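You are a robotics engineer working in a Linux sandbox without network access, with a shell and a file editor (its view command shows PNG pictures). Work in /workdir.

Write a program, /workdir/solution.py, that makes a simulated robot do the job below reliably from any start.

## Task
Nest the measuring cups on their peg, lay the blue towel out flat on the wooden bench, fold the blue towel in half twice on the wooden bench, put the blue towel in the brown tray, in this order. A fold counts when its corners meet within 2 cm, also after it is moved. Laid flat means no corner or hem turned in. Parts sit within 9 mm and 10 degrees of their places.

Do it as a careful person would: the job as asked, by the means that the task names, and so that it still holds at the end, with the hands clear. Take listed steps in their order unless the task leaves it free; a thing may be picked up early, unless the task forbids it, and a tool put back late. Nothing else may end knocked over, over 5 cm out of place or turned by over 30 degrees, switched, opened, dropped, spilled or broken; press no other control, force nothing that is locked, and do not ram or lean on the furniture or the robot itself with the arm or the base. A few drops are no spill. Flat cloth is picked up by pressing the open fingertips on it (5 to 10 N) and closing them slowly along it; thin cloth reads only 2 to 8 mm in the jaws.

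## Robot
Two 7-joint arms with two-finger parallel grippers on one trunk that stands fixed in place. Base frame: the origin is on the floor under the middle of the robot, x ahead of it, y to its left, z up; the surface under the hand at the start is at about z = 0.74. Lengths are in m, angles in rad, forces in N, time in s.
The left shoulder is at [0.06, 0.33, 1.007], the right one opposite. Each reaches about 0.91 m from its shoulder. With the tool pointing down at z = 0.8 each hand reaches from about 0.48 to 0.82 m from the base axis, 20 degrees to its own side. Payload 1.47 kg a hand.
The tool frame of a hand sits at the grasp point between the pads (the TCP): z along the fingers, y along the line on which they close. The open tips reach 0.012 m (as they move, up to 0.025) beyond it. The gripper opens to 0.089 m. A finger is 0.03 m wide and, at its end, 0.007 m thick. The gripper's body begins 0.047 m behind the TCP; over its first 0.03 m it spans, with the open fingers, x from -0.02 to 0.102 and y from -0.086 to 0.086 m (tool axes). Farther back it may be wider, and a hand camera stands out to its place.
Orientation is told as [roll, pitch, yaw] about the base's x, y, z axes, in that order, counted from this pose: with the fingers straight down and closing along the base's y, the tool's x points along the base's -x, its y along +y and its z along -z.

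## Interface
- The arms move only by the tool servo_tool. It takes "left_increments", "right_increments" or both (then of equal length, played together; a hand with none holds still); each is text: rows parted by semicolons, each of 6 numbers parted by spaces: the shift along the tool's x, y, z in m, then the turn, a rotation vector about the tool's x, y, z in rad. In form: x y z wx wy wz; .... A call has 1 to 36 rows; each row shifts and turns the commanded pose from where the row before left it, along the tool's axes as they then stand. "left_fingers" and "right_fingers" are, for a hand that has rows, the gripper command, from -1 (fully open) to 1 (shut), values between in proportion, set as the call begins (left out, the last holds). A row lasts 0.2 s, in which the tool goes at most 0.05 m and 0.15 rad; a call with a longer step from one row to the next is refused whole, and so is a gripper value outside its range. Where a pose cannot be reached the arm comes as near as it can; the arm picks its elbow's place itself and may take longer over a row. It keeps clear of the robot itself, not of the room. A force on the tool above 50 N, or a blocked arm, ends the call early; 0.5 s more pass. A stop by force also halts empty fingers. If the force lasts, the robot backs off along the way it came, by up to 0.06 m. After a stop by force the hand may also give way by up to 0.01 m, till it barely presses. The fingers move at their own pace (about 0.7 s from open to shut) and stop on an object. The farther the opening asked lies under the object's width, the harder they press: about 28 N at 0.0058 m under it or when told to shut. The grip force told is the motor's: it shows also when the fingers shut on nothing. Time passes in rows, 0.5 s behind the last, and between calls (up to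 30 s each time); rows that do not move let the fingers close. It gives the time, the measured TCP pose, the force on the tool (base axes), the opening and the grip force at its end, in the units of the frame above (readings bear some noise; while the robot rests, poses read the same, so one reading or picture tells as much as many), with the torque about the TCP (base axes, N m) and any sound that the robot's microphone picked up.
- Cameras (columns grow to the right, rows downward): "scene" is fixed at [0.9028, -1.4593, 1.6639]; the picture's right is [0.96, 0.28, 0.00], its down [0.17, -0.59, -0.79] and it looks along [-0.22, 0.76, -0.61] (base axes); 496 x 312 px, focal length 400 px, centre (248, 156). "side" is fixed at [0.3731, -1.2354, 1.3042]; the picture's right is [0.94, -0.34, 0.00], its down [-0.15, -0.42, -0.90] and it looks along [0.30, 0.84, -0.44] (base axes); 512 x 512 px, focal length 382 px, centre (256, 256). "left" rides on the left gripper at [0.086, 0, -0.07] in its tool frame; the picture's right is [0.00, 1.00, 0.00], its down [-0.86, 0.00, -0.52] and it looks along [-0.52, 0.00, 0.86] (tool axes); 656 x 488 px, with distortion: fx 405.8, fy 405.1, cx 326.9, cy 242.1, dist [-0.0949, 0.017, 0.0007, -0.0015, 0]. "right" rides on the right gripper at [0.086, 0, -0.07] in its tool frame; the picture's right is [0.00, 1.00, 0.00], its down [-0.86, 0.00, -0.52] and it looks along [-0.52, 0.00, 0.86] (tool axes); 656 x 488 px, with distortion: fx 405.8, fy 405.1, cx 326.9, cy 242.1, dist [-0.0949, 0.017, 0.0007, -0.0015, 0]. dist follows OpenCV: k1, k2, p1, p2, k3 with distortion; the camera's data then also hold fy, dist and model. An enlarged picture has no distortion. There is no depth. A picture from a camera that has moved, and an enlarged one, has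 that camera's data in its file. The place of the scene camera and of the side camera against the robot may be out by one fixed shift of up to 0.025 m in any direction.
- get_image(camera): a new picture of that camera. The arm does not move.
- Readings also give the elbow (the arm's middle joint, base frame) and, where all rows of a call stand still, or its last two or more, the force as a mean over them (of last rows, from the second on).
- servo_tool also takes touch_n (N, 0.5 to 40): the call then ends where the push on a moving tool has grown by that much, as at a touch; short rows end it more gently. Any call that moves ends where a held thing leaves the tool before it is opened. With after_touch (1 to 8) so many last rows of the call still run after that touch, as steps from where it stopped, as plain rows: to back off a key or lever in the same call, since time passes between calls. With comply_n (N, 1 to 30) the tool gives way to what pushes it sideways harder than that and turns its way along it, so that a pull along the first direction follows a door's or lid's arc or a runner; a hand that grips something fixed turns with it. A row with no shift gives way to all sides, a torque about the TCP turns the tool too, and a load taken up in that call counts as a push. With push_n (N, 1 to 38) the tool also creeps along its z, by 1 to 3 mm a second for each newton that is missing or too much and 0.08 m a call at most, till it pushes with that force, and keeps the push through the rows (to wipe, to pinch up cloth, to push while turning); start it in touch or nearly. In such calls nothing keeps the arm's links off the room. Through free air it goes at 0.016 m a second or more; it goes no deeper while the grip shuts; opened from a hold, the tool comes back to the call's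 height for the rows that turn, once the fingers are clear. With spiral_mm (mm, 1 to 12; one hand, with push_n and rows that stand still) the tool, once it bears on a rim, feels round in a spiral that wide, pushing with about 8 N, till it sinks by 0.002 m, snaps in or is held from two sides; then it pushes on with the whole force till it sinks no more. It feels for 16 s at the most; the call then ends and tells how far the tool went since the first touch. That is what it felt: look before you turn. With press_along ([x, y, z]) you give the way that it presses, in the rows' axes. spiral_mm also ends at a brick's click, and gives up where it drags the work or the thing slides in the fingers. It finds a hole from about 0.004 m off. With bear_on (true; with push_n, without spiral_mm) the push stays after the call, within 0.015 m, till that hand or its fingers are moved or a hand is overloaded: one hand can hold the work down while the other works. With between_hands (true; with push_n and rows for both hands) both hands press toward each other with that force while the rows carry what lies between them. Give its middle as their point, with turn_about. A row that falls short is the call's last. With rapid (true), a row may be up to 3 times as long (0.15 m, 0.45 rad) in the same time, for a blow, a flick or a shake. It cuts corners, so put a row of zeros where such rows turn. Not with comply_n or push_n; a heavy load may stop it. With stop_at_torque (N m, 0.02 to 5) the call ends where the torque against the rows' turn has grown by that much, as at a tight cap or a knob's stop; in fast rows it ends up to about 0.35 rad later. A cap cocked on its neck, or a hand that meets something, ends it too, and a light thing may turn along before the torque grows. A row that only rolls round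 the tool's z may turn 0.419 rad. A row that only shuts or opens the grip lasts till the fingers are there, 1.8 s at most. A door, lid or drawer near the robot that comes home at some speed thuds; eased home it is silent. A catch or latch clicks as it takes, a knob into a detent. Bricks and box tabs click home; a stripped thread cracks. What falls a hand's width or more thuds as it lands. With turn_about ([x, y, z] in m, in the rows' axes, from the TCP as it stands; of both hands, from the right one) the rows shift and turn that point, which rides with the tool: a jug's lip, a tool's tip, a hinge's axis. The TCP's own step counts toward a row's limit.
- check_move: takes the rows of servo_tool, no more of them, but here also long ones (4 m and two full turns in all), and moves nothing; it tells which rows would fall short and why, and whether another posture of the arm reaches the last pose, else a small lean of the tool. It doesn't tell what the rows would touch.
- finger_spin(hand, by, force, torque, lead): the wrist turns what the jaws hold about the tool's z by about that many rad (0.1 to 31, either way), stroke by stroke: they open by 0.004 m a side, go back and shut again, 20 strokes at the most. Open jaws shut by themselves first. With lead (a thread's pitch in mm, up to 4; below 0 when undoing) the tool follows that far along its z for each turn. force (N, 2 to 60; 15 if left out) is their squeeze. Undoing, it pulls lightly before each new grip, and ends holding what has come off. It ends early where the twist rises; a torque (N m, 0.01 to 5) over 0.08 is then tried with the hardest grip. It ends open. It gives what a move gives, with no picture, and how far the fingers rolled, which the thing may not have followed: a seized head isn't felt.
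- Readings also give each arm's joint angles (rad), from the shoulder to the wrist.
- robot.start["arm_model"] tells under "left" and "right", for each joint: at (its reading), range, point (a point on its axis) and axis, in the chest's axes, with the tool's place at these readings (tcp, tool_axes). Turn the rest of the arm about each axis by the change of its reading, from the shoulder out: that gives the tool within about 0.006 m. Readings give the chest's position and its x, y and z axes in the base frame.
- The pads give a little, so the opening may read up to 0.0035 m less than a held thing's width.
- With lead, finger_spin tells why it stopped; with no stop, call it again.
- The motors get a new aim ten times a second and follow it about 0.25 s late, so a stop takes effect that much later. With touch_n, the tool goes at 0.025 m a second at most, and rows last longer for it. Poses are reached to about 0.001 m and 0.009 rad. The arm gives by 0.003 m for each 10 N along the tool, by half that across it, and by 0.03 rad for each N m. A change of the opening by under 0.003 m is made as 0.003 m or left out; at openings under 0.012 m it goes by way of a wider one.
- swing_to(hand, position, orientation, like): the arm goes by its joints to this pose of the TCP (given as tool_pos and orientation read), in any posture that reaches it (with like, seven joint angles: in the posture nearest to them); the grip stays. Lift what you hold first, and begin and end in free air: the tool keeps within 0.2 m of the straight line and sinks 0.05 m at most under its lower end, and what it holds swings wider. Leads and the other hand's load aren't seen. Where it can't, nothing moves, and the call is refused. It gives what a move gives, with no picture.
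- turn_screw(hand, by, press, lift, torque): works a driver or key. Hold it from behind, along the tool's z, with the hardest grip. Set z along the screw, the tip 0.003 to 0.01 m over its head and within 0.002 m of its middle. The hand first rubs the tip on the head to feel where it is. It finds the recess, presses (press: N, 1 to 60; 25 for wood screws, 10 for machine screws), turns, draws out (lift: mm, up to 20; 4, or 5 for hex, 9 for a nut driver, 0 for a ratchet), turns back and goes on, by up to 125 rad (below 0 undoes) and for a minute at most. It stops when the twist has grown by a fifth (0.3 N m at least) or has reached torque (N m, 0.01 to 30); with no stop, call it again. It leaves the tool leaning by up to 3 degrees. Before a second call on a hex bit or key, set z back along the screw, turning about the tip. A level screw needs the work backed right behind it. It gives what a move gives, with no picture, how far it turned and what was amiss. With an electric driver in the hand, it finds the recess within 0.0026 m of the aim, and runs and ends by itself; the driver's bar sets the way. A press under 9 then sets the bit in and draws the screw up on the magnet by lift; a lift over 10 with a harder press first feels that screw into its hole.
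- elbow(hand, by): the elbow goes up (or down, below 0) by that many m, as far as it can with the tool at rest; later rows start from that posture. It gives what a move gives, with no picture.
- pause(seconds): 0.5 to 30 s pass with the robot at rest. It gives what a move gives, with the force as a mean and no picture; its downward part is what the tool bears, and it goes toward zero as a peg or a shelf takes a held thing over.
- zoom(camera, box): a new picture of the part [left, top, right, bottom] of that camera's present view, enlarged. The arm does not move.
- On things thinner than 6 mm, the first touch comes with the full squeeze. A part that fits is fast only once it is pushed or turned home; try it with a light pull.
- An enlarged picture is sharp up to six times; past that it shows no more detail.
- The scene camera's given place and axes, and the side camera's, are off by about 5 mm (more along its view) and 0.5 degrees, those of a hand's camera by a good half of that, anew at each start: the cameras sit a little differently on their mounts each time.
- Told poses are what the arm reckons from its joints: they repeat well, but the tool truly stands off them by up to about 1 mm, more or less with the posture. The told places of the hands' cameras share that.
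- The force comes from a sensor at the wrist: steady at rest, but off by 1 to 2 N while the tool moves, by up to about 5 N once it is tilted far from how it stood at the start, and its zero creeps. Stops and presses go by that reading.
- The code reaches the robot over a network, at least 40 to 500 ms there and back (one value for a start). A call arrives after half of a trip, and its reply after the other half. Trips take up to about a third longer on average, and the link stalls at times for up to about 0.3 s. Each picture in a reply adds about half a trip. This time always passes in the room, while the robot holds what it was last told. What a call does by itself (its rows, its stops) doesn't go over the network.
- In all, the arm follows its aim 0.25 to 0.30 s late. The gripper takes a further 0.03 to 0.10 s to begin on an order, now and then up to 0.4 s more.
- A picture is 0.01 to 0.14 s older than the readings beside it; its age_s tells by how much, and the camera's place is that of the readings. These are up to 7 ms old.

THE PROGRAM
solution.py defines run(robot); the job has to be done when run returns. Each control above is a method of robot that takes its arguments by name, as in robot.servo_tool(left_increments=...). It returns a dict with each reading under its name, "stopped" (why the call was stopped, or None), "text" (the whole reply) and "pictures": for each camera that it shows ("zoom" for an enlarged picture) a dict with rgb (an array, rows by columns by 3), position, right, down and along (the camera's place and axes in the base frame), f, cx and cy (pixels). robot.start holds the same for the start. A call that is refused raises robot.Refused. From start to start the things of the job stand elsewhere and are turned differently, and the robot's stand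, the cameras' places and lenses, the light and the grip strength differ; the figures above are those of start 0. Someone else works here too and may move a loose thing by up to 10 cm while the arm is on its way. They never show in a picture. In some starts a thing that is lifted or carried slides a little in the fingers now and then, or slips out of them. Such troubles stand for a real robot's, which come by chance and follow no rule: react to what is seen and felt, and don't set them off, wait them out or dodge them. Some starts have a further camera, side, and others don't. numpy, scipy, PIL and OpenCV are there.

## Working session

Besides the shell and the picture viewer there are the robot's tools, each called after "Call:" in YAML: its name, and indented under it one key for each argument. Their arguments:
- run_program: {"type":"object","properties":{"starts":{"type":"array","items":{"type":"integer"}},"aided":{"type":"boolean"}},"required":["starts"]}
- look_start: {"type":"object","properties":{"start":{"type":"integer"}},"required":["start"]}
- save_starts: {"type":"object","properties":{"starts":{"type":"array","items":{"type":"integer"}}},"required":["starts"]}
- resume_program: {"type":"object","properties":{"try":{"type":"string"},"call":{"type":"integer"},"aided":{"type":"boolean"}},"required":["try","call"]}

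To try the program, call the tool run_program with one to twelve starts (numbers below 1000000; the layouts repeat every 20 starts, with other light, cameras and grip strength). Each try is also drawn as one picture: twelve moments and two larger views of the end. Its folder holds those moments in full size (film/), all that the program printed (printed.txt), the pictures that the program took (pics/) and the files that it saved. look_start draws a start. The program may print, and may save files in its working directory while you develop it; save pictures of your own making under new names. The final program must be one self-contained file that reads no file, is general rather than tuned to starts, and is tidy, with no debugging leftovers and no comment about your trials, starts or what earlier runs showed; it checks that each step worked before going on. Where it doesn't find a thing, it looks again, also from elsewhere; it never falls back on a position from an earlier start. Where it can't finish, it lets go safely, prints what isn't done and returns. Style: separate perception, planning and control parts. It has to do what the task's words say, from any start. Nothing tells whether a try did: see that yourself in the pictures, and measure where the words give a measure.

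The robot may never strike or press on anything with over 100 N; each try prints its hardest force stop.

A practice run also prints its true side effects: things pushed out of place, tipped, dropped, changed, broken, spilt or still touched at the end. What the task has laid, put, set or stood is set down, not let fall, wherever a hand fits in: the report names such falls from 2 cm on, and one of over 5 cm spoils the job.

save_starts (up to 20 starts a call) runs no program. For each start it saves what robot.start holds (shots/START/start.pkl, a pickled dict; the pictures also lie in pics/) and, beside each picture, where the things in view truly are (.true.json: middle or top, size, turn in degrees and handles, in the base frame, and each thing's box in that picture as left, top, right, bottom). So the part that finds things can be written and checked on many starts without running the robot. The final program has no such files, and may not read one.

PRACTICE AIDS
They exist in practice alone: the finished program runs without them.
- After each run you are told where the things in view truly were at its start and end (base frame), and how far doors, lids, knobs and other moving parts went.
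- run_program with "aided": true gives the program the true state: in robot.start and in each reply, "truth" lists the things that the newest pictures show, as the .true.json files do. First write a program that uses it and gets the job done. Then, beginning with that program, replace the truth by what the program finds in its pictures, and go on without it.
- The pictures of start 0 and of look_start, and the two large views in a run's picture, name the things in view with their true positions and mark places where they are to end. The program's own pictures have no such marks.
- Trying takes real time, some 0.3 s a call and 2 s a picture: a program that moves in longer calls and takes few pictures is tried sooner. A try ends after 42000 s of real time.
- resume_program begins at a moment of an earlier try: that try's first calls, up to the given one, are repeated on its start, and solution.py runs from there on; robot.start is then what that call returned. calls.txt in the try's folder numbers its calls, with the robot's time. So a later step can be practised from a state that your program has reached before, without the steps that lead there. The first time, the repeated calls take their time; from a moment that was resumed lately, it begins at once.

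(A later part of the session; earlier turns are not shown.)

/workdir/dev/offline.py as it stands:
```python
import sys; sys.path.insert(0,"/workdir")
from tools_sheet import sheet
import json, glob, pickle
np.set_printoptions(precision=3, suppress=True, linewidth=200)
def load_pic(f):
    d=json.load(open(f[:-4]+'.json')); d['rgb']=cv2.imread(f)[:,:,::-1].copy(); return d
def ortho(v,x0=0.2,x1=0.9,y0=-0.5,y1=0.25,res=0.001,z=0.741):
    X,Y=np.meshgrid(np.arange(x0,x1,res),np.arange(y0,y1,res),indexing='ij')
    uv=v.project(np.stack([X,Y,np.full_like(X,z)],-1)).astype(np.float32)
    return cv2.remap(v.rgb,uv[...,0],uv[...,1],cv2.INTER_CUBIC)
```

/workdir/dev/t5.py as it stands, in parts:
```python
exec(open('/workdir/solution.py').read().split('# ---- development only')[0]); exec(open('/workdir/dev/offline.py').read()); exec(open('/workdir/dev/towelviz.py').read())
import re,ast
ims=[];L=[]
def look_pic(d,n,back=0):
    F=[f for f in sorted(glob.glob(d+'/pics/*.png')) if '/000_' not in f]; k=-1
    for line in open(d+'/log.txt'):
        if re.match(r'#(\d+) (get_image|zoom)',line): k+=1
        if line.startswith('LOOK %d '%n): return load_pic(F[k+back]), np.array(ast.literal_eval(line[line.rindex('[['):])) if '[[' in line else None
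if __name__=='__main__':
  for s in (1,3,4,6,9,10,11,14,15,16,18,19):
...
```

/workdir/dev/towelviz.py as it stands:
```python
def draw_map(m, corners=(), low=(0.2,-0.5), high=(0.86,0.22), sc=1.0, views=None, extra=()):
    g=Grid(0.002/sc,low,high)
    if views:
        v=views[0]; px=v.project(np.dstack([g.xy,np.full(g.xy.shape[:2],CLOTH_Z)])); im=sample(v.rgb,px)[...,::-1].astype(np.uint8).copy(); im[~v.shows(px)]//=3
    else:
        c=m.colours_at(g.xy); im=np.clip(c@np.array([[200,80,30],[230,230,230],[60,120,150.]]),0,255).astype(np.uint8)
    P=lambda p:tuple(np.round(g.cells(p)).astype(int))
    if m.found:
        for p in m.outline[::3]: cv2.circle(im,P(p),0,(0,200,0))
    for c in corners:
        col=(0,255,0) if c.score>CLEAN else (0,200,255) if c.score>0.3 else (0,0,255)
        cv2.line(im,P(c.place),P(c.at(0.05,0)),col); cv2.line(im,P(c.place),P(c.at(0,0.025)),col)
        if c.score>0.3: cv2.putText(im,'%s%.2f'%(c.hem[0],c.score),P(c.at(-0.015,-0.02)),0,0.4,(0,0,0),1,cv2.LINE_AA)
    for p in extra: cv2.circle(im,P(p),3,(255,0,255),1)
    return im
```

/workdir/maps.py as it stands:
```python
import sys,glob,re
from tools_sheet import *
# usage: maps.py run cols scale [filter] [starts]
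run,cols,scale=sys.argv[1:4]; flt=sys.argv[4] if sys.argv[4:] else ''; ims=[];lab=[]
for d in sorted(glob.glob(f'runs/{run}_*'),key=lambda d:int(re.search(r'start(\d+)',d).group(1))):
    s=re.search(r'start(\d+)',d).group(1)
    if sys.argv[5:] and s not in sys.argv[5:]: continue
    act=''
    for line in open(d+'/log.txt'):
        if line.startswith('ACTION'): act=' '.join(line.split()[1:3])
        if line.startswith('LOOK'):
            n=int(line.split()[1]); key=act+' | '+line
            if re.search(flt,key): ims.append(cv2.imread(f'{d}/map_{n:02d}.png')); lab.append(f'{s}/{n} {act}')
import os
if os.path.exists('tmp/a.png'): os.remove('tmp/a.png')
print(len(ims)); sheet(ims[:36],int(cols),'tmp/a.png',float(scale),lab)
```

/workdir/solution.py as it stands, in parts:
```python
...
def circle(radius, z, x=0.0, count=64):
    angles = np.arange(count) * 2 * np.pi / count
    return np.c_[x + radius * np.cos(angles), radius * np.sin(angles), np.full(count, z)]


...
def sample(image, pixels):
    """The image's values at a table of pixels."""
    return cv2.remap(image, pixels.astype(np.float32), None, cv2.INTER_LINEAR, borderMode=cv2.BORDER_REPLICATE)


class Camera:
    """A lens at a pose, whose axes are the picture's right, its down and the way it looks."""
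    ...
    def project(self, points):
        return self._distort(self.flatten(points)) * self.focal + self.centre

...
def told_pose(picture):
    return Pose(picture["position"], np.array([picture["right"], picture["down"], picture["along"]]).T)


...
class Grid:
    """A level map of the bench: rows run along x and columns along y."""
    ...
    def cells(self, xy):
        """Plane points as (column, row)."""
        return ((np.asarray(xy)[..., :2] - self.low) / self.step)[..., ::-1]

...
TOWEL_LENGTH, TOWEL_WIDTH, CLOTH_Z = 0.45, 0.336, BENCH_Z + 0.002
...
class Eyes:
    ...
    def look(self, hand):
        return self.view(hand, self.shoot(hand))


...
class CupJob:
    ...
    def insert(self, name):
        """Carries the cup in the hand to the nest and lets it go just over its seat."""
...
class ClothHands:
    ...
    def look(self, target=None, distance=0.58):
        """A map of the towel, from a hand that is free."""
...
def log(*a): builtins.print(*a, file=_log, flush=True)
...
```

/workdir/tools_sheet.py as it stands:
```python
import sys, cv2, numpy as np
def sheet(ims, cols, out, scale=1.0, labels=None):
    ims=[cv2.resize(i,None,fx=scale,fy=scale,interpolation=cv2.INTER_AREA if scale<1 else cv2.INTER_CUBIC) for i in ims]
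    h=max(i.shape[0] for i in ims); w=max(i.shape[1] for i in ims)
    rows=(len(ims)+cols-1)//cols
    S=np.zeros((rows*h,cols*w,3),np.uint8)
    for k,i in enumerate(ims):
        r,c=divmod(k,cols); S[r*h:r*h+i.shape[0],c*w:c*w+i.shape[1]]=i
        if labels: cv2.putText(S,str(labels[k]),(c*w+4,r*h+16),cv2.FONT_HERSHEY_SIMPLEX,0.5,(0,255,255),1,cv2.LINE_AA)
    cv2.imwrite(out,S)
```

View /workdir/runs/016_start0/film.png

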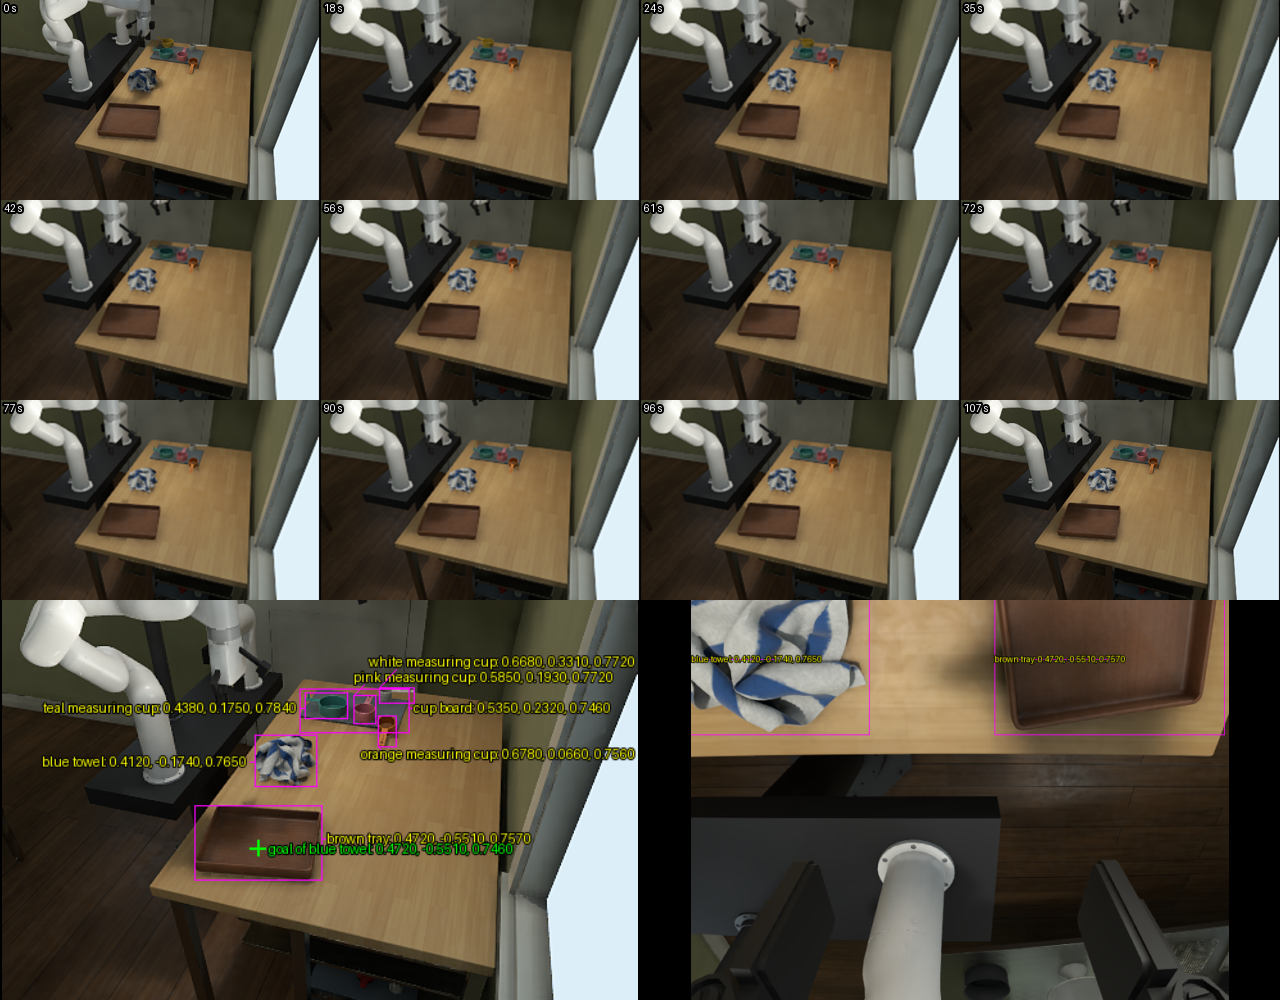

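```bash
cd /workdir; python3 maps.py 016 9 0.55 '' 1 2
```

```text
27
```

View /workdir/tmp/a.png

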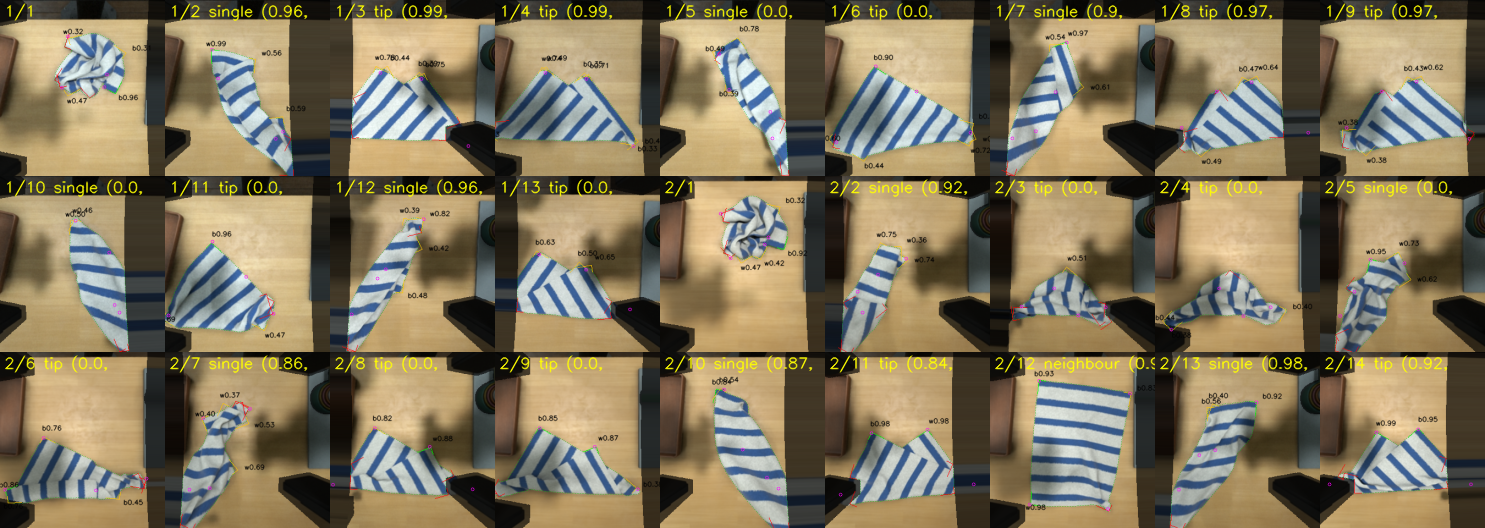

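```bash
cd /workdir; cat dev/t5.py; cat > dev/zoommap.py <<'EOF'
# usage: zoommap.py cols half scale run_start:look[:x:y] ...   (enlarged plan views, no marks but the true corners)
import sys,os,re,ast,glob
os.chdir('/workdir/tmp'); exec(open('/workdir/solution.py').read()); exec(open('/workdir/dev/offline.py').read()); os.chdir('/workdir')
sys.path.insert(0,'/workdir'); from tools_sheet import sheet
def look_file(d,n):
    lines=open(f'runs/{d}/log.txt').read().split('\n'); k=0
    for l in lines:
        if 'get_image' in l: k+=1
        if l.startswith(f'LOOK {n} '): K=np.array(ast.literal_eval(l[l.rindex('[['):])); break
    return sorted(f for f in glob.glob(f'runs/{d}/pics/*.png') if not os.path.basename(f).startswith('000'))[k-1],K
if __name__=='__main__':
    cols,half,px=int(sys.argv[1]),float(sys.argv[2]),int(sys.argv[3]); ims=[];lab=[]
    for a in sys.argv[4:]:
        d,n,*c=a.split(':'); f,K=look_file(d.replace('s','_start'),int(n)); p=load_pic(f); cam=Camera(p,told_pose(p))
        c=np.array(c,float) if len(c)==2 else K[[int(k) for k in c[0]],:2].mean(0) if c else K[:,:2].mean(0)
        g=Grid(2*half/px,c-half,c+half); im=sample(p['rgb'],cam.project(np.dstack([g.xy,np.full(g.xy.shape[:2],CLOTH_Z)])))[:px,:px,::-1].copy()
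        for k,q in enumerate(K): cv2.circle(im,tuple(np.round(g.cells(q)).astype(int)),4,(255,0,255),1); cv2.putText(im,'%d:%d'%(k,round((q[2]-.741)*1000)),tuple(np.round(g.cells(q)).astype(int)+[6,-4]),0,0.4,(0,0,255),1)
        ims.append(im); lab.append(a)
    sheet(ims,cols,'tmp/a.png',1.0,lab)
EOF
python3 dev/zoommap.py 4 0.15 360 016s1:3:0.45:-0.08 016s1:8:0.48:-0.08 016s1:13:0.45:-0.08 016s2:8:0.48:-0.1 016s2:11:0.48:-0.1 016s2:12:0.68:-0.05 016s11:3:0.45:-0.08 016s11:6:0.45:-0.08
```

```text
exec(open('/workdir/solution.py').read().split('# ---- development only')[0]); exec(open('/workdir/dev/offline.py').read()); exec(open('/workdir/dev/towelviz.py').read())
import re,ast
ims=[];L=[]
def look_pic(d,n,back=0):
    F=[f for f in sorted(glob.glob(d+'/pics/*.png')) if '/000_' not in f]; k=-1
    for line in open(d+'/log.txt'):
        if re.match(r'#(\d+) (get_image|zoom)',line): k+=1
        if line.startswith('LOOK %d '%n): return load_pic(F[k+back]), np.array(ast.literal_eval(line[line.rindex('[['):])) if '[[' in line else None
if __name__=='__main__':
  for s in (1,3,4,6,9,10,11,14,15,16,18,19):
    p,K=look_pic(f'/workdir/runs/015_start{s}',1); cam=Camera(p,told_pose(p)); px=cam.project(K); c=px.mean(0).astype(int)
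    im=cv2.resize(np.pad(p['rgb'],((200,200),(200,200),(0,0)))[c[1]+60:c[1]+340,c[0]+60:c[0]+340,::-1],None,fx=1.6,fy=1.6,interpolation=cv2.INTER_CUBIC)
    for k,q in enumerate(px): q=((q-c+140)*1.6).astype(int); cv2.circle(im,tuple(q),4,(255,0,255),1); cv2.putText(im,str(k),tuple(q+5),0,0.5,(0,0,255),1)
    ims.append(im); L.append(s)
  sheet(ims,4,'/workdir/tmp/a.png',1,L)
```

View /workdir/tmp/a.png

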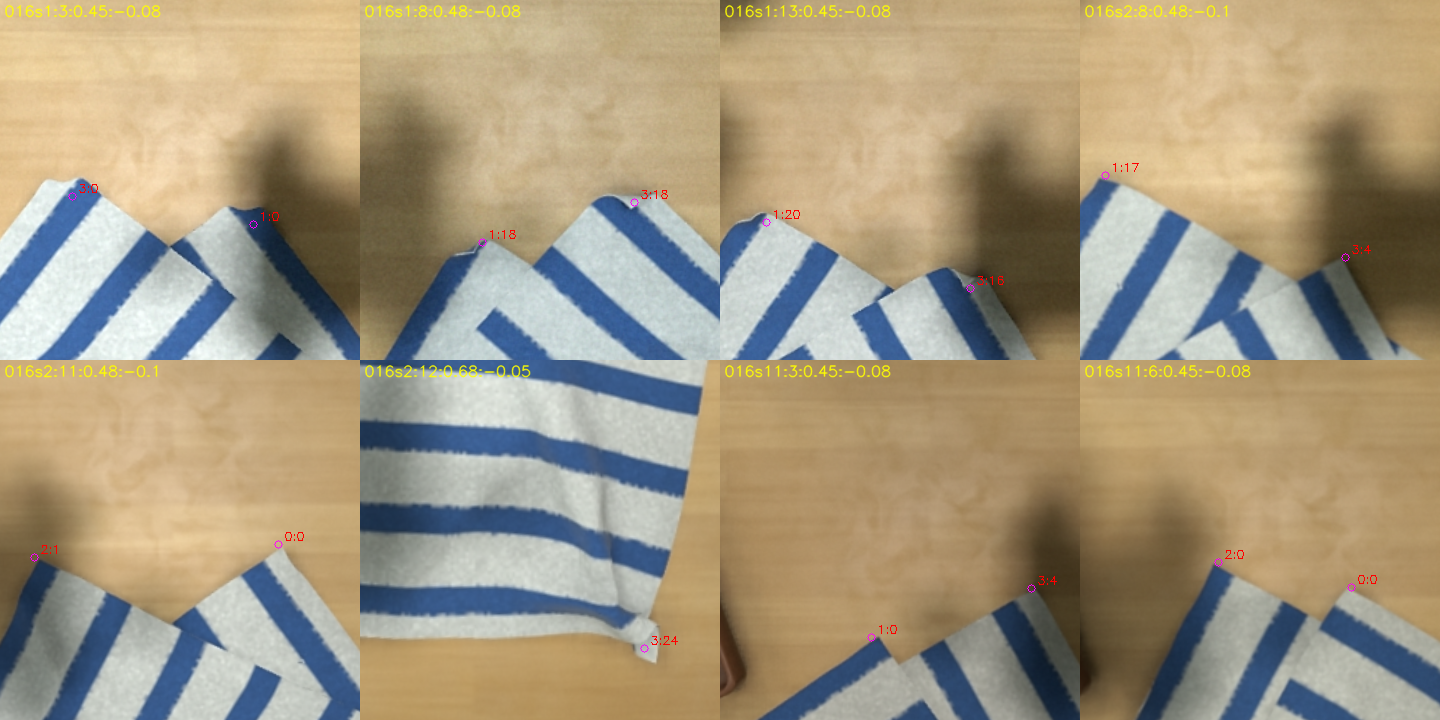

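```bash
cd /workdir; grep -E "^(ERR|LOOK|  FLAT|   TOWEL)" runs/016_start4/log.txt | tail -14 | cut -c1-250;  grep -E "^(ERR|LOOK|   TOWEL)" runs/016_start6/log.txt | tail -11 | cut -c1-250; grep -E "^(LOOK|  FLAT)" runs/016_start5/log.txt | tail -10 | cut -c1-250
```

```text
  FLAT? area 0.989 frame [ 0.537 -0.13 ] -0.02 [0.458 0.338] gaps [0.01  0.005 0.006 0.004]
   TOWEL open 0.5 top 0.782 [[0.569, 0.054, 0.76], [0.612, 0.045, 0.746], [0.628, -0.285, 0.741], [0.587, -0.286, 0.763]] {}
LOOK 5 call 115 t=215 held {} area 0.076 open 0.5 [('0.92', 'blue true#2 err [ 3. -2.] z0.741'), ('0.81', 'blue true#1 err [7. 0.] z0.747')] [[0.558, 0.052, 0.749], [0.613, 0.044, 0.747], [0.628, -0.285, 0.741], [0.573, -0.283, 0.745]]
   TOWEL open 0.5 top 0.759 [[0.558, 0.052, 0.749], [0.613, 0.044, 0.747], [0.628, -0.285, 0.741], [0.573, -0.283, 0.745]] {}
ERR fold1 pairs [-55.   8.   2.] [-55.   2.   4.] max4 344 top 0.759
   TOWEL open 0.27 top 0.794 [[0.562, -0.241, 0.794], [0.485, -0.07, 0.754], [0.634, -0.262, 0.741], [0.568, -0.265, 0.744]] {}
LOOK 6 call 129 t=246 held {} area 0.041 open 0.27 [] [[0.554, -0.248, 0.773], [0.484, -0.07, 0.754], [0.634, -0.262, 0.741], [0.566, -0.265, 0.744]]
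   TOWEL open 0.27 top 0.775 [[0.554, -0.248, 0.773], [0.484, -0.07, 0.754], [0.634, -0.262, 0.741], [0.566, -0.265, 0.744]] {}
ERR fold2 pairs [  70. -178.   19.] [-68.  -3.   3.] max4 244 top 0.775
   TOWEL open 0.26 top 0.775 [[0.544, -0.24, 0.77], [0.485, -0.059, 0.754], [0.627, -0.258, 0.741], [0.56, -0.257, 0.743]] {}
   TOWEL open 0.26 top 0.775 [[0.544, -0.24, 0.77], [0.485, -0.059, 0.754], [0.627, -0.258, 0.741], [0.56, -0.257, 0.743]] {}
LOOK 7 call 143 t=275 held {} area 0.000 open 0.26 [] [[0.544, -0.24, 0.77], [0.485, -0.059, 0.754], [0.627, -0.258, 0.741], [0.56, -0.257, 0.743]]
   TOWEL open 0.26 top 0.775 [[0.544, -0.24, 0.77], [0.485, -0.059, 0.754], [0.627, -0.258, 0.741], [0.56, -0.257, 0.743]] {}
ERR tray pairs [  59. -181.   16.] [-67.   1.   2.] max4 245 top 0.775
   TOWEL open 0.5 top 0.761 [[0.627, -0.238, 0.753], [0.573, -0.227, 0.744], [0.568, 0.089, 0.747], [0.625, 0.091, 0.741]] {}
ERR fold1 pairs [ 54. -11.   9.] [57.  2. -6.] max4 332 top 0.761
   TOWEL open 0.21 top 0.779 [[0.635, -0.22, 0.745], [0.576, -0.212, 0.743], [0.571, -0.211, 0.779], [0.623, -0.204, 0.758]] {}
LOOK 11 call 221 t=461 held {} area 0.032 open 0.22 [('0.96', 'white true#3 err [12. 96.] z0.746'), ('0.86', 'blue true#2 err [-160.  -11.] z0.781'), ('0.84', 'white true#0 err [0. 3.] z0.744')] [[0.631, -0.226, 0.744], [0.573, -0.21, 0.744], [0.563,
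   TOWEL open 0.22 top 0.781 [[0.631, -0.226, 0.744], [0.573, -0.21, 0.744], [0.563, -0.198, 0.781], [0.629, -0.189, 0.746]] {}
ERR fold2 pairs [ 58. -16.   0.] [ 66.   9. -35.] max4 82 top 0.781
   TOWEL open 0.21 top 0.989 [[0.628, -0.236, 0.75], [0.573, -0.219, 0.744], [0.553, -0.149, 0.989], [0.623, -0.157, 0.745]] {}
   TOWEL open 0.29 top 0.799 [[0.576, -0.22, 0.747], [0.522, -0.261, 0.754], [0.462, -0.483, 0.785], [0.501, -0.194, 0.745]] {}
LOOK 12 call 237 t=490 held {} area 0.047 open 0.3 [] [[0.576, -0.22, 0.747], [0.523, -0.261, 0.754], [0.451, -0.498, 0.776], [0.502, -0.194, 0.744]]
   TOWEL open 0.3 top 0.799 [[0.576, -0.22, 0.747], [0.523, -0.261, 0.754], [0.451, -0.498, 0.776], [0.502, -0.194, 0.744]] {}
ERR tray pairs [53. 41. -7.] [ 51. 304. -32.] max4 310 top 0.799
LOOK 3 call 134 t=216 held {'right': None} area 0.044 open 0.29 [('0.86', 'white true#0 err [-3.  0.] z0.742')] [[0.367, -0.125, 0.742], [0.527, -0.257, 0.756], [0.7, -0.27, 0.975], [0.544, -0.145, 0.741]]
LOOK 4 call 149 t=252 held {'left': 'white'} area 0.058 open 0.42 [('0.99', 'white true#3 err [-2.  0.] z0.747')] [[0.681, 0.155, 0.801], [0.598, -0.099, 0.743], [0.67, -0.375, 0.767], [0.47, -0.043, 0.747]]
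LOOK 5 call 164 t=287 held {} area 0.147 open 0.96 [('0.98', 'blue true#1 err [0. 1.] z0.741'), ('0.91', 'blue true#2 err [3. 2.] z0.749'), ('0.91', 'white true#3 err [-6. -8.] z0.754')] [[0.309, 0.072, 0.752], [0.759, 0.072, 0.741], [0.757, -0.262, 
  FLAT? area 0.974 frame [ 0.534 -0.094] 0.0 [0.458 0.338] gaps [0.004 0.001 0.024 0.003]
LOOK 6 call 180 t=326 held {} area 0.149 open 0.98 [('0.98', 'white true#3 err [-4. -6.] z0.752'), ('0.97', 'white true#0 err [1. 1.] z0.742')] [[0.295, 0.087, 0.742], [0.742, 0.077, 0.744], [0.734, -0.24, 0.757], [0.3, -0.241, 0.752]]
  FLAT? area 0.982 frame [ 0.519 -0.081] -0.01 [0.45  0.342] gaps [0.008 0.006 0.009 0.013]
LOOK 7 call 196 t=360 held {} area 0.144 open 0.94 [('0.97', 'blue true#2 err [7. 1.] z0.754'), ('0.95', 'white true#3 err [-3. -3.] z0.748'), ('0.95', 'blue true#1 err [3. 2.] z0.742')] [[0.313, 0.069, 0.748], [0.727, 0.085, 0.742], [0.755, -0.246, 
  FLAT? area 0.951 frame [ 0.536 -0.08 ] -0.01 [0.46  0.336] gaps [0.036 0.015 0.011 0.005]
LOOK 8 call 212 t=400 held {} area 0.149 open 0.99 [('0.97', 'white true#3 err [-1. -3.] z0.747'), ('0.96', 'white true#0 err [-3.  4.] z0.741'), ('0.80', 'blue true#2 err [9. 1.] z0.756')] [[0.3, 0.08, 0.741], [0.746, 0.075, 0.741], [0.744, -0.246, 
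  FLAT? area 0.985 frame [ 0.525 -0.08 ] 0.0 [0.456 0.338] gaps [0.013 0.01  0.009 0.003]
```

```bash
cd /workdir; python3 dev/zoommap.py 4 0.2 380 016s4:4 016s4:5:0.52:-0.12 016s4:6:0.52:-0.17 016s6:9 016s6:10:0.52:-0.08 016s6:11:0.52:-0.15 016s5:6:0.6:-0.08 016s5:7:0.42:-0.08
```

```text
(no output)
```

View /workdir/tmp/a.png

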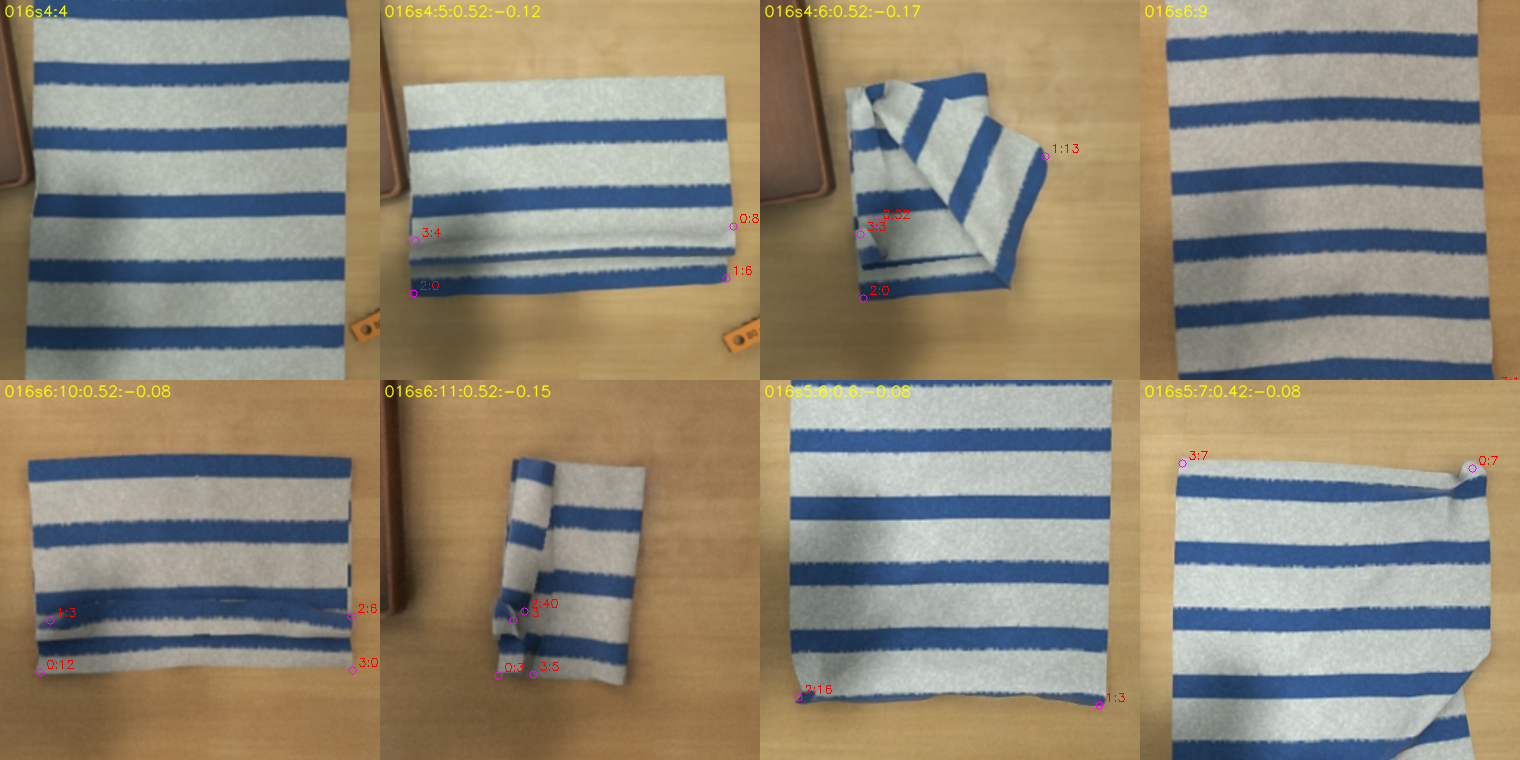

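```bash
cd /workdir; cat tools_sheet.py | head -30; cat > dev/callpic.py <<'EOF'
# usage: callpic.py cols scale l:t:r:b run_start:call ...  (the picture that a logged get_image call took)
import sys,glob,re,cv2
sys.path.insert(0,'/workdir'); from tools_sheet import sheet
def call_file(d,n):
    k=0
    for l in open(f'/workdir/runs/{d}/log.txt'):
        m=re.match(r'#(\d+) (get_image|zoom)',l)
        if m:
            k+=1
            if int(m.group(1))==n: break
    return sorted(f for f in glob.glob(f'/workdir/runs/{d}/pics/*.png') if '/000_' not in f)[k-1]
if __name__=='__main__':
    l,t,r,b=map(int,sys.argv[3].split(':')); ims=[]
    for a in sys.argv[4:]:
        d,n=a.split(':'); ims.append(cv2.imread(call_file(d.replace('s','_start'),int(n)))[t:b,l:r])
    sheet(ims,int(sys.argv[1]),'/workdir/tmp/a.png',float(sys.argv[2]),sys.argv[4:])
EOF
grep -B3 "goal left\|goal right" runs/016_start[456]/log.txt | grep get_image
```

```text
import sys, cv2, numpy as np
def sheet(ims, cols, out, scale=1.0, labels=None):
    ims=[cv2.resize(i,None,fx=scale,fy=scale,interpolation=cv2.INTER_AREA if scale<1 else cv2.INTER_CUBIC) for i in ims]
    h=max(i.shape[0] for i in ims); w=max(i.shape[1] for i in ims)
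    rows=(len(ims)+cols-1)//cols
    S=np.zeros((rows*h,cols*w,3),np.uint8)
    for k,i in enumerate(ims):
        r,c=divmod(k,cols); S[r*h:r*h+i.shape[0],c*w:c*w+i.shape[1]]=i
        if labels: cv2.putText(S,str(labels[k]),(c*w+4,r*h+16),cv2.FONT_HERSHEY_SIMPLEX,0.5,(0,255,255),1,cv2.LINE_AA)
    cv2.imwrite(out,S)
runs/016_start4/log.txt-#108 get_image left
runs/016_start4/log.txt-#109 get_image right
runs/016_start5/log.txt-#222 get_image left
runs/016_start5/log.txt-#223 get_image right
runs/016_start6/log.txt-#198 get_image left
runs/016_start6/log.txt-#199 get_image right
```

```bash
cd /workdir; python3 dev/callpic.py 3 0.78 0:0:656:488 016s4:108 016s4:109 016s5:222 016s5:223 016s6:198 016s6:199
```

```text
(no output)
```

View /workdir/tmp/a.png

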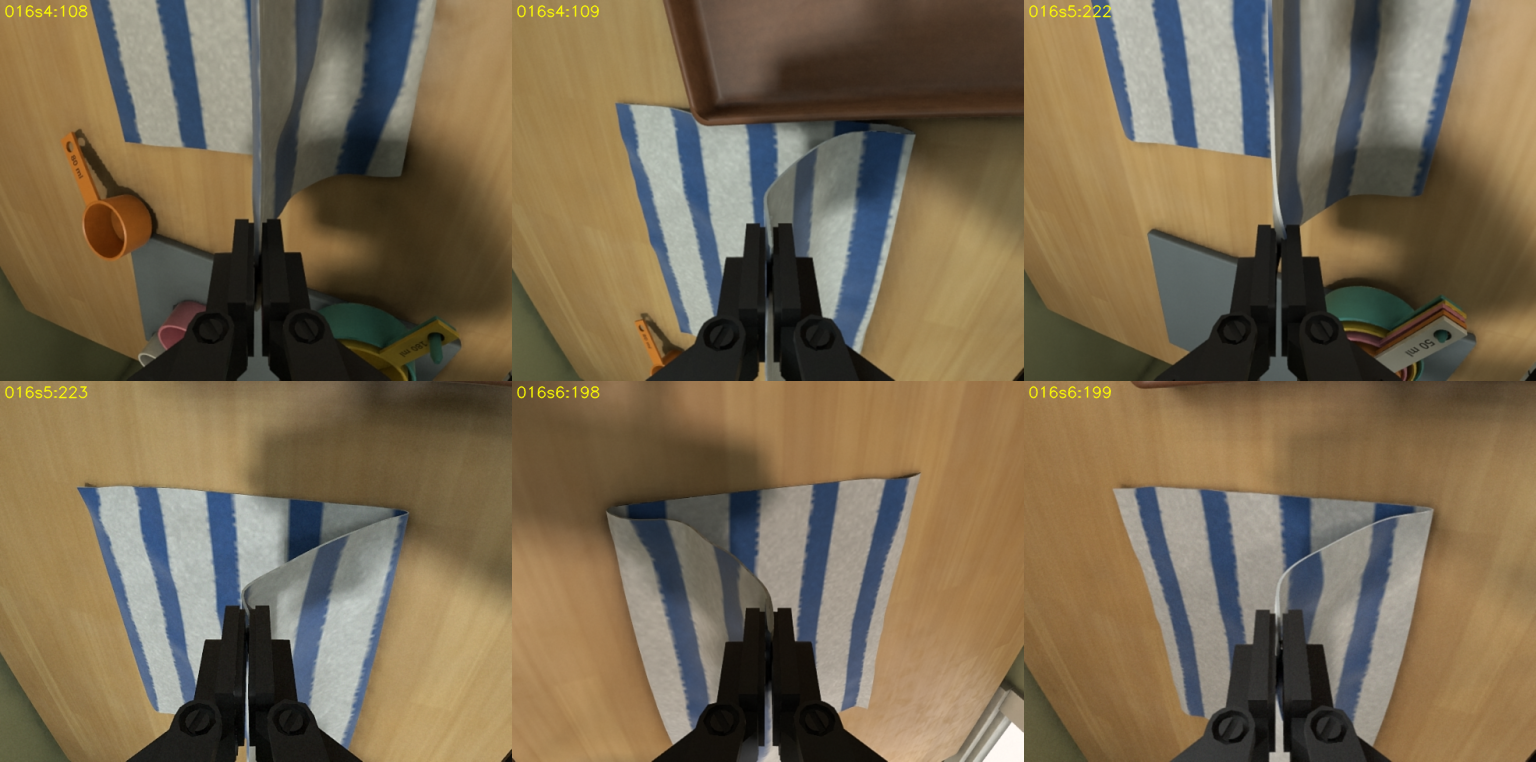

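```bash
cd /workdir; cat dev/offline.py; sed -n '97,101p' runs/016_start4/calls.txt | cut -c1-200; grep -n -B3 "^LOOK 4" runs/016_start4/log.txt | cut -c1-200; grep -B3 "^LOOK 9" runs/016_start6/log.txt | cut -c1-160;  grep -B3 "^LOOK 8" runs/016_start5/log.txt | cut -c1-160; grep -B12 -A12 "ACTION fold1" runs/016_start5/log.txt | tail -13 | cut -c1-330
```

```text
import sys; sys.path.insert(0,"/workdir")
from tools_sheet import sheet
import json, glob, pickle
np.set_printoptions(precision=3, suppress=True, linewidth=200)
def load_pic(f):
    d=json.load(open(f[:-4]+'.json')); d['rgb']=cv2.imread(f)[:,:,::-1].copy(); return d
def ortho(v,x0=0.2,x1=0.9,y0=-0.5,y1=0.25,res=0.001,z=0.741):
    X,Y=np.meshgrid(np.arange(x0,x1,res),np.arange(y0,y1,res),indexing='ij')
    uv=v.project(np.stack([X,Y,np.full_like(X,z)],-1)).astype(np.float32)
    return cv2.remap(v.rgb,uv[...,0],uv[...,1],cv2.INTER_CUBIC)
97 178.9 s servo_tool
98 182.8 s servo_tool
99 182.9 s get_image
100 189.8 s servo_tool
101 189.9 s get_image
141-#97 t=178.9 w=1 servo[3]  l [0.338 0.024 0.9  ] [0.   0.   1.57] F[-0.9 -0.3 -0.2] op0.0503/0 q[ 0.6 -0.1  0.2  2.4  0.   0.9 -0.8] | r [ 0.339 -0.274  0.9  ] [ 0.   -0.   -1.57] F[ 0.2  0.4 -0.4]
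142-#98 t=182.8 w=4 servo[12] right_fi=-1.0 left_fin=-1.0 l [0.36  0.399 1.081] [-0.    0.    3.14] F[-0.5  0.  -0.2] op0.0883/0 q[ 0.  -0.6 -0.2  2.2 -0.1  1.5 -0.1] | r [ 0.51  -0.178  1.224] [ 0.  
143-#99 get_image right
144:LOOK 4 call 99 t=183 held {} area 0.149 open 0.98 [('0.97', 'blue true#2 err [ 3. -2.] z0.741'), ('0.96', 'white true#3 err [ 1. -3.] z0.741'), ('0.95', 'blue true#1 err [5. 0.] z0.746')] [[0.309,
#186 t=384.6 w=3 servo[3]  l [0.714 0.076 0.898] [-0.    0.   -1.57] F[-0.1 -0.3 -1.7] op0.0503/0 q[ 0.3  1.   0.1  0.7 -0.1  1.4  2. ] | r [ 0.716 -0.224  0.89
#187 t=388.6 w=3 servo[12] right_fi=-1.0 left_fin=-1.0 l [0.36  0.399 1.08 ] [-0.    0.   -3.14] F[ 0.  -0.2 -0.3] op0.0884/0 q[-0.  -0.6 -0.1  2.2 -0.1  1.5 -0
#188 get_image right
LOOK 9 call 188 t=389 held {} area 0.148 open 0.97 [('0.97', 'blue true#2 err [-4.  0.] z0.745'), ('0.96', 'white true#0 err [4. 1.] z0.753'), ('0.92', 'blue tr
#210 t=393.7 w=3 servo[3]  l [0.715 0.07  0.899] [-0.    0.   -1.57] F[-0.3  0.4 -0.2] op0.0499/0 q[ 0.4  1.1  0.1  0.6 -0.1  1.5  2. ] | r [ 0.716 -0.232  0.89
#211 t=400.2 w=5 servo[24] right_fi=-1.0 left_fin=-1.0 l [0.36 0.4  1.08] [0.   0.   3.14] F[0.  0.4 0.1] op0.0887/0 q[-0.  -0.6 -0.2  2.2 -0.1  1.5 -0.1] | r [
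#212 get_image right
LOOK 8 call 212 t=400 held {} area 0.149 open 0.99 [('0.97', 'white true#3 err [-1. -3.] z0.747'), ('0.96', 'white true#0 err [-3.  4.] z0.741'), ('0.80', 'blue
ACTION fold1 0.03 0.03 0.02 0.07 [1, -1]
#213 t=406.3 w=5 servo[24] right_fi=0.1 left_fin=0.1 l [0.308 0.066 0.873] [ 0.   -0.    1.62] F[-0.4  0.4  0.3] op0.0397/0 q[ 0.6 -0.2  0.2  2.6  0.1  0.8 -0.7] | r [ 0.309 -0.228  0.875] [-0.   -0.    1.56] F[-0.3  0.1  0.3] op0.0400/0 q[-0.4 -0.8  0.8  2.8  0.7  1.1  1.4]  
#214 get_image left
  close left 0.92 [0. 0.] white true#0 err [-3.  4.] z0.741
#215 get_image right
  close right 0.95 [-2.333  2.333] white true#3 err [-3. -1.] z0.747
#216 t=408.2 w=2 servo[5]  l [0.308 0.066 0.77 ] [0.   0.   1.62] F[-0.4  0.4 -0.1] op0.0397/0 q[ 0.6  0.1  0.2  2.6 -0.   0.4 -0.7] | r [ 0.307 -0.226  0.77 ] [ 0.   -0.    1.53] F[-0.4  0.5  0.1] op0.0400/0 q[-0.6 -0.4  1.2  2.9  0.8  0.6  1.4]  
#217 t=409.6 w=4 servo[4] push_n=6 left_fin=0.1 right_fi=0.1 l [0.309 0.066 0.765] [-0.01  0.    1.61] F[-0.2  0.9  6.1] op0.0400/1 q[ 0.6  0.1  0.2  2.6 -0.1  0.4 -0.7] | r [ 0.309 -0.226  0.765] [-0.   -0.    1.53] F[-0.3 -0.6  5.8] op0.0403/0 q[-0.6 -0.4  1.2  2.9  0.8  0.5  1.4]  
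#218 t=411.6 w=8 servo[4] push_n=6 left_fin=1.0 right_fi=1.0 l [0.31  0.065 0.766] [-0.01  0.    1.61] F[ 0.5 -0.8  5.7] op0.0017/23 q[ 0.6  0.1  0.2  2.6 -0.1  0.4 -0.7] | r [ 0.309 -0.224  0.766] [-0.01 -0.    1.53] F[0.8 1.  5.2] op0.0017/23 q[-0.6 -0.4  1.2  2.9  0.8  0.5  1.4]  
#219 t=412.4 w=3 servo[1]  l [0.308 0.067 0.783] [-0.    0.    1.62] F[-0.3 -1.2 -0.1] op0.0017/22 q[ 0.6  0.   0.2  2.6 -0.   0.5 -0.7] | r [ 0.308 -0.225  0.785] [-0.   -0.    1.53] F[-0.3  1.8  0.4] op0.0017/22 q[-0.5 -0.5  1.1  2.9  0.8  0.6  1.4]  
  PINCH {'left': 0.0017, 'right': 0.0017}
#220 t=414.6 w=8 servo[8]  l [0.37  0.069 0.938] [ 0.   -0.    1.57] F[-0.4 -2.3  0.2] op0.0017/23 q[ 0.5 -0.2  0.1  2.3  0.   1.  -0.9] | r [ 0.37  -0.227  0.938] [0.01 0.   1.57] F[-0.7  3.1  0.5] op0.0017/22 q[-0.6 -0.7  0.8  2.5  0.5  1.2  1.5]  
#221 t=415.8 w=5 servo[3]  l [0.421 0.069 0.896] [-0.34  0.    1.57] F[ 0.2 -3.8 -0.5] op0.0017/23 q[ 0.5 -0.1  0.2  2.5 -0.4  0.5 -0.6] | r [ 0.421 -0.229  0.896] [-0.35 -0.    1.57] F[-0.3  4.4  0.2] op0.0017/23 q[-0.5 -0.6  0.9  2.7  0.7  0.6  1.4]  
```

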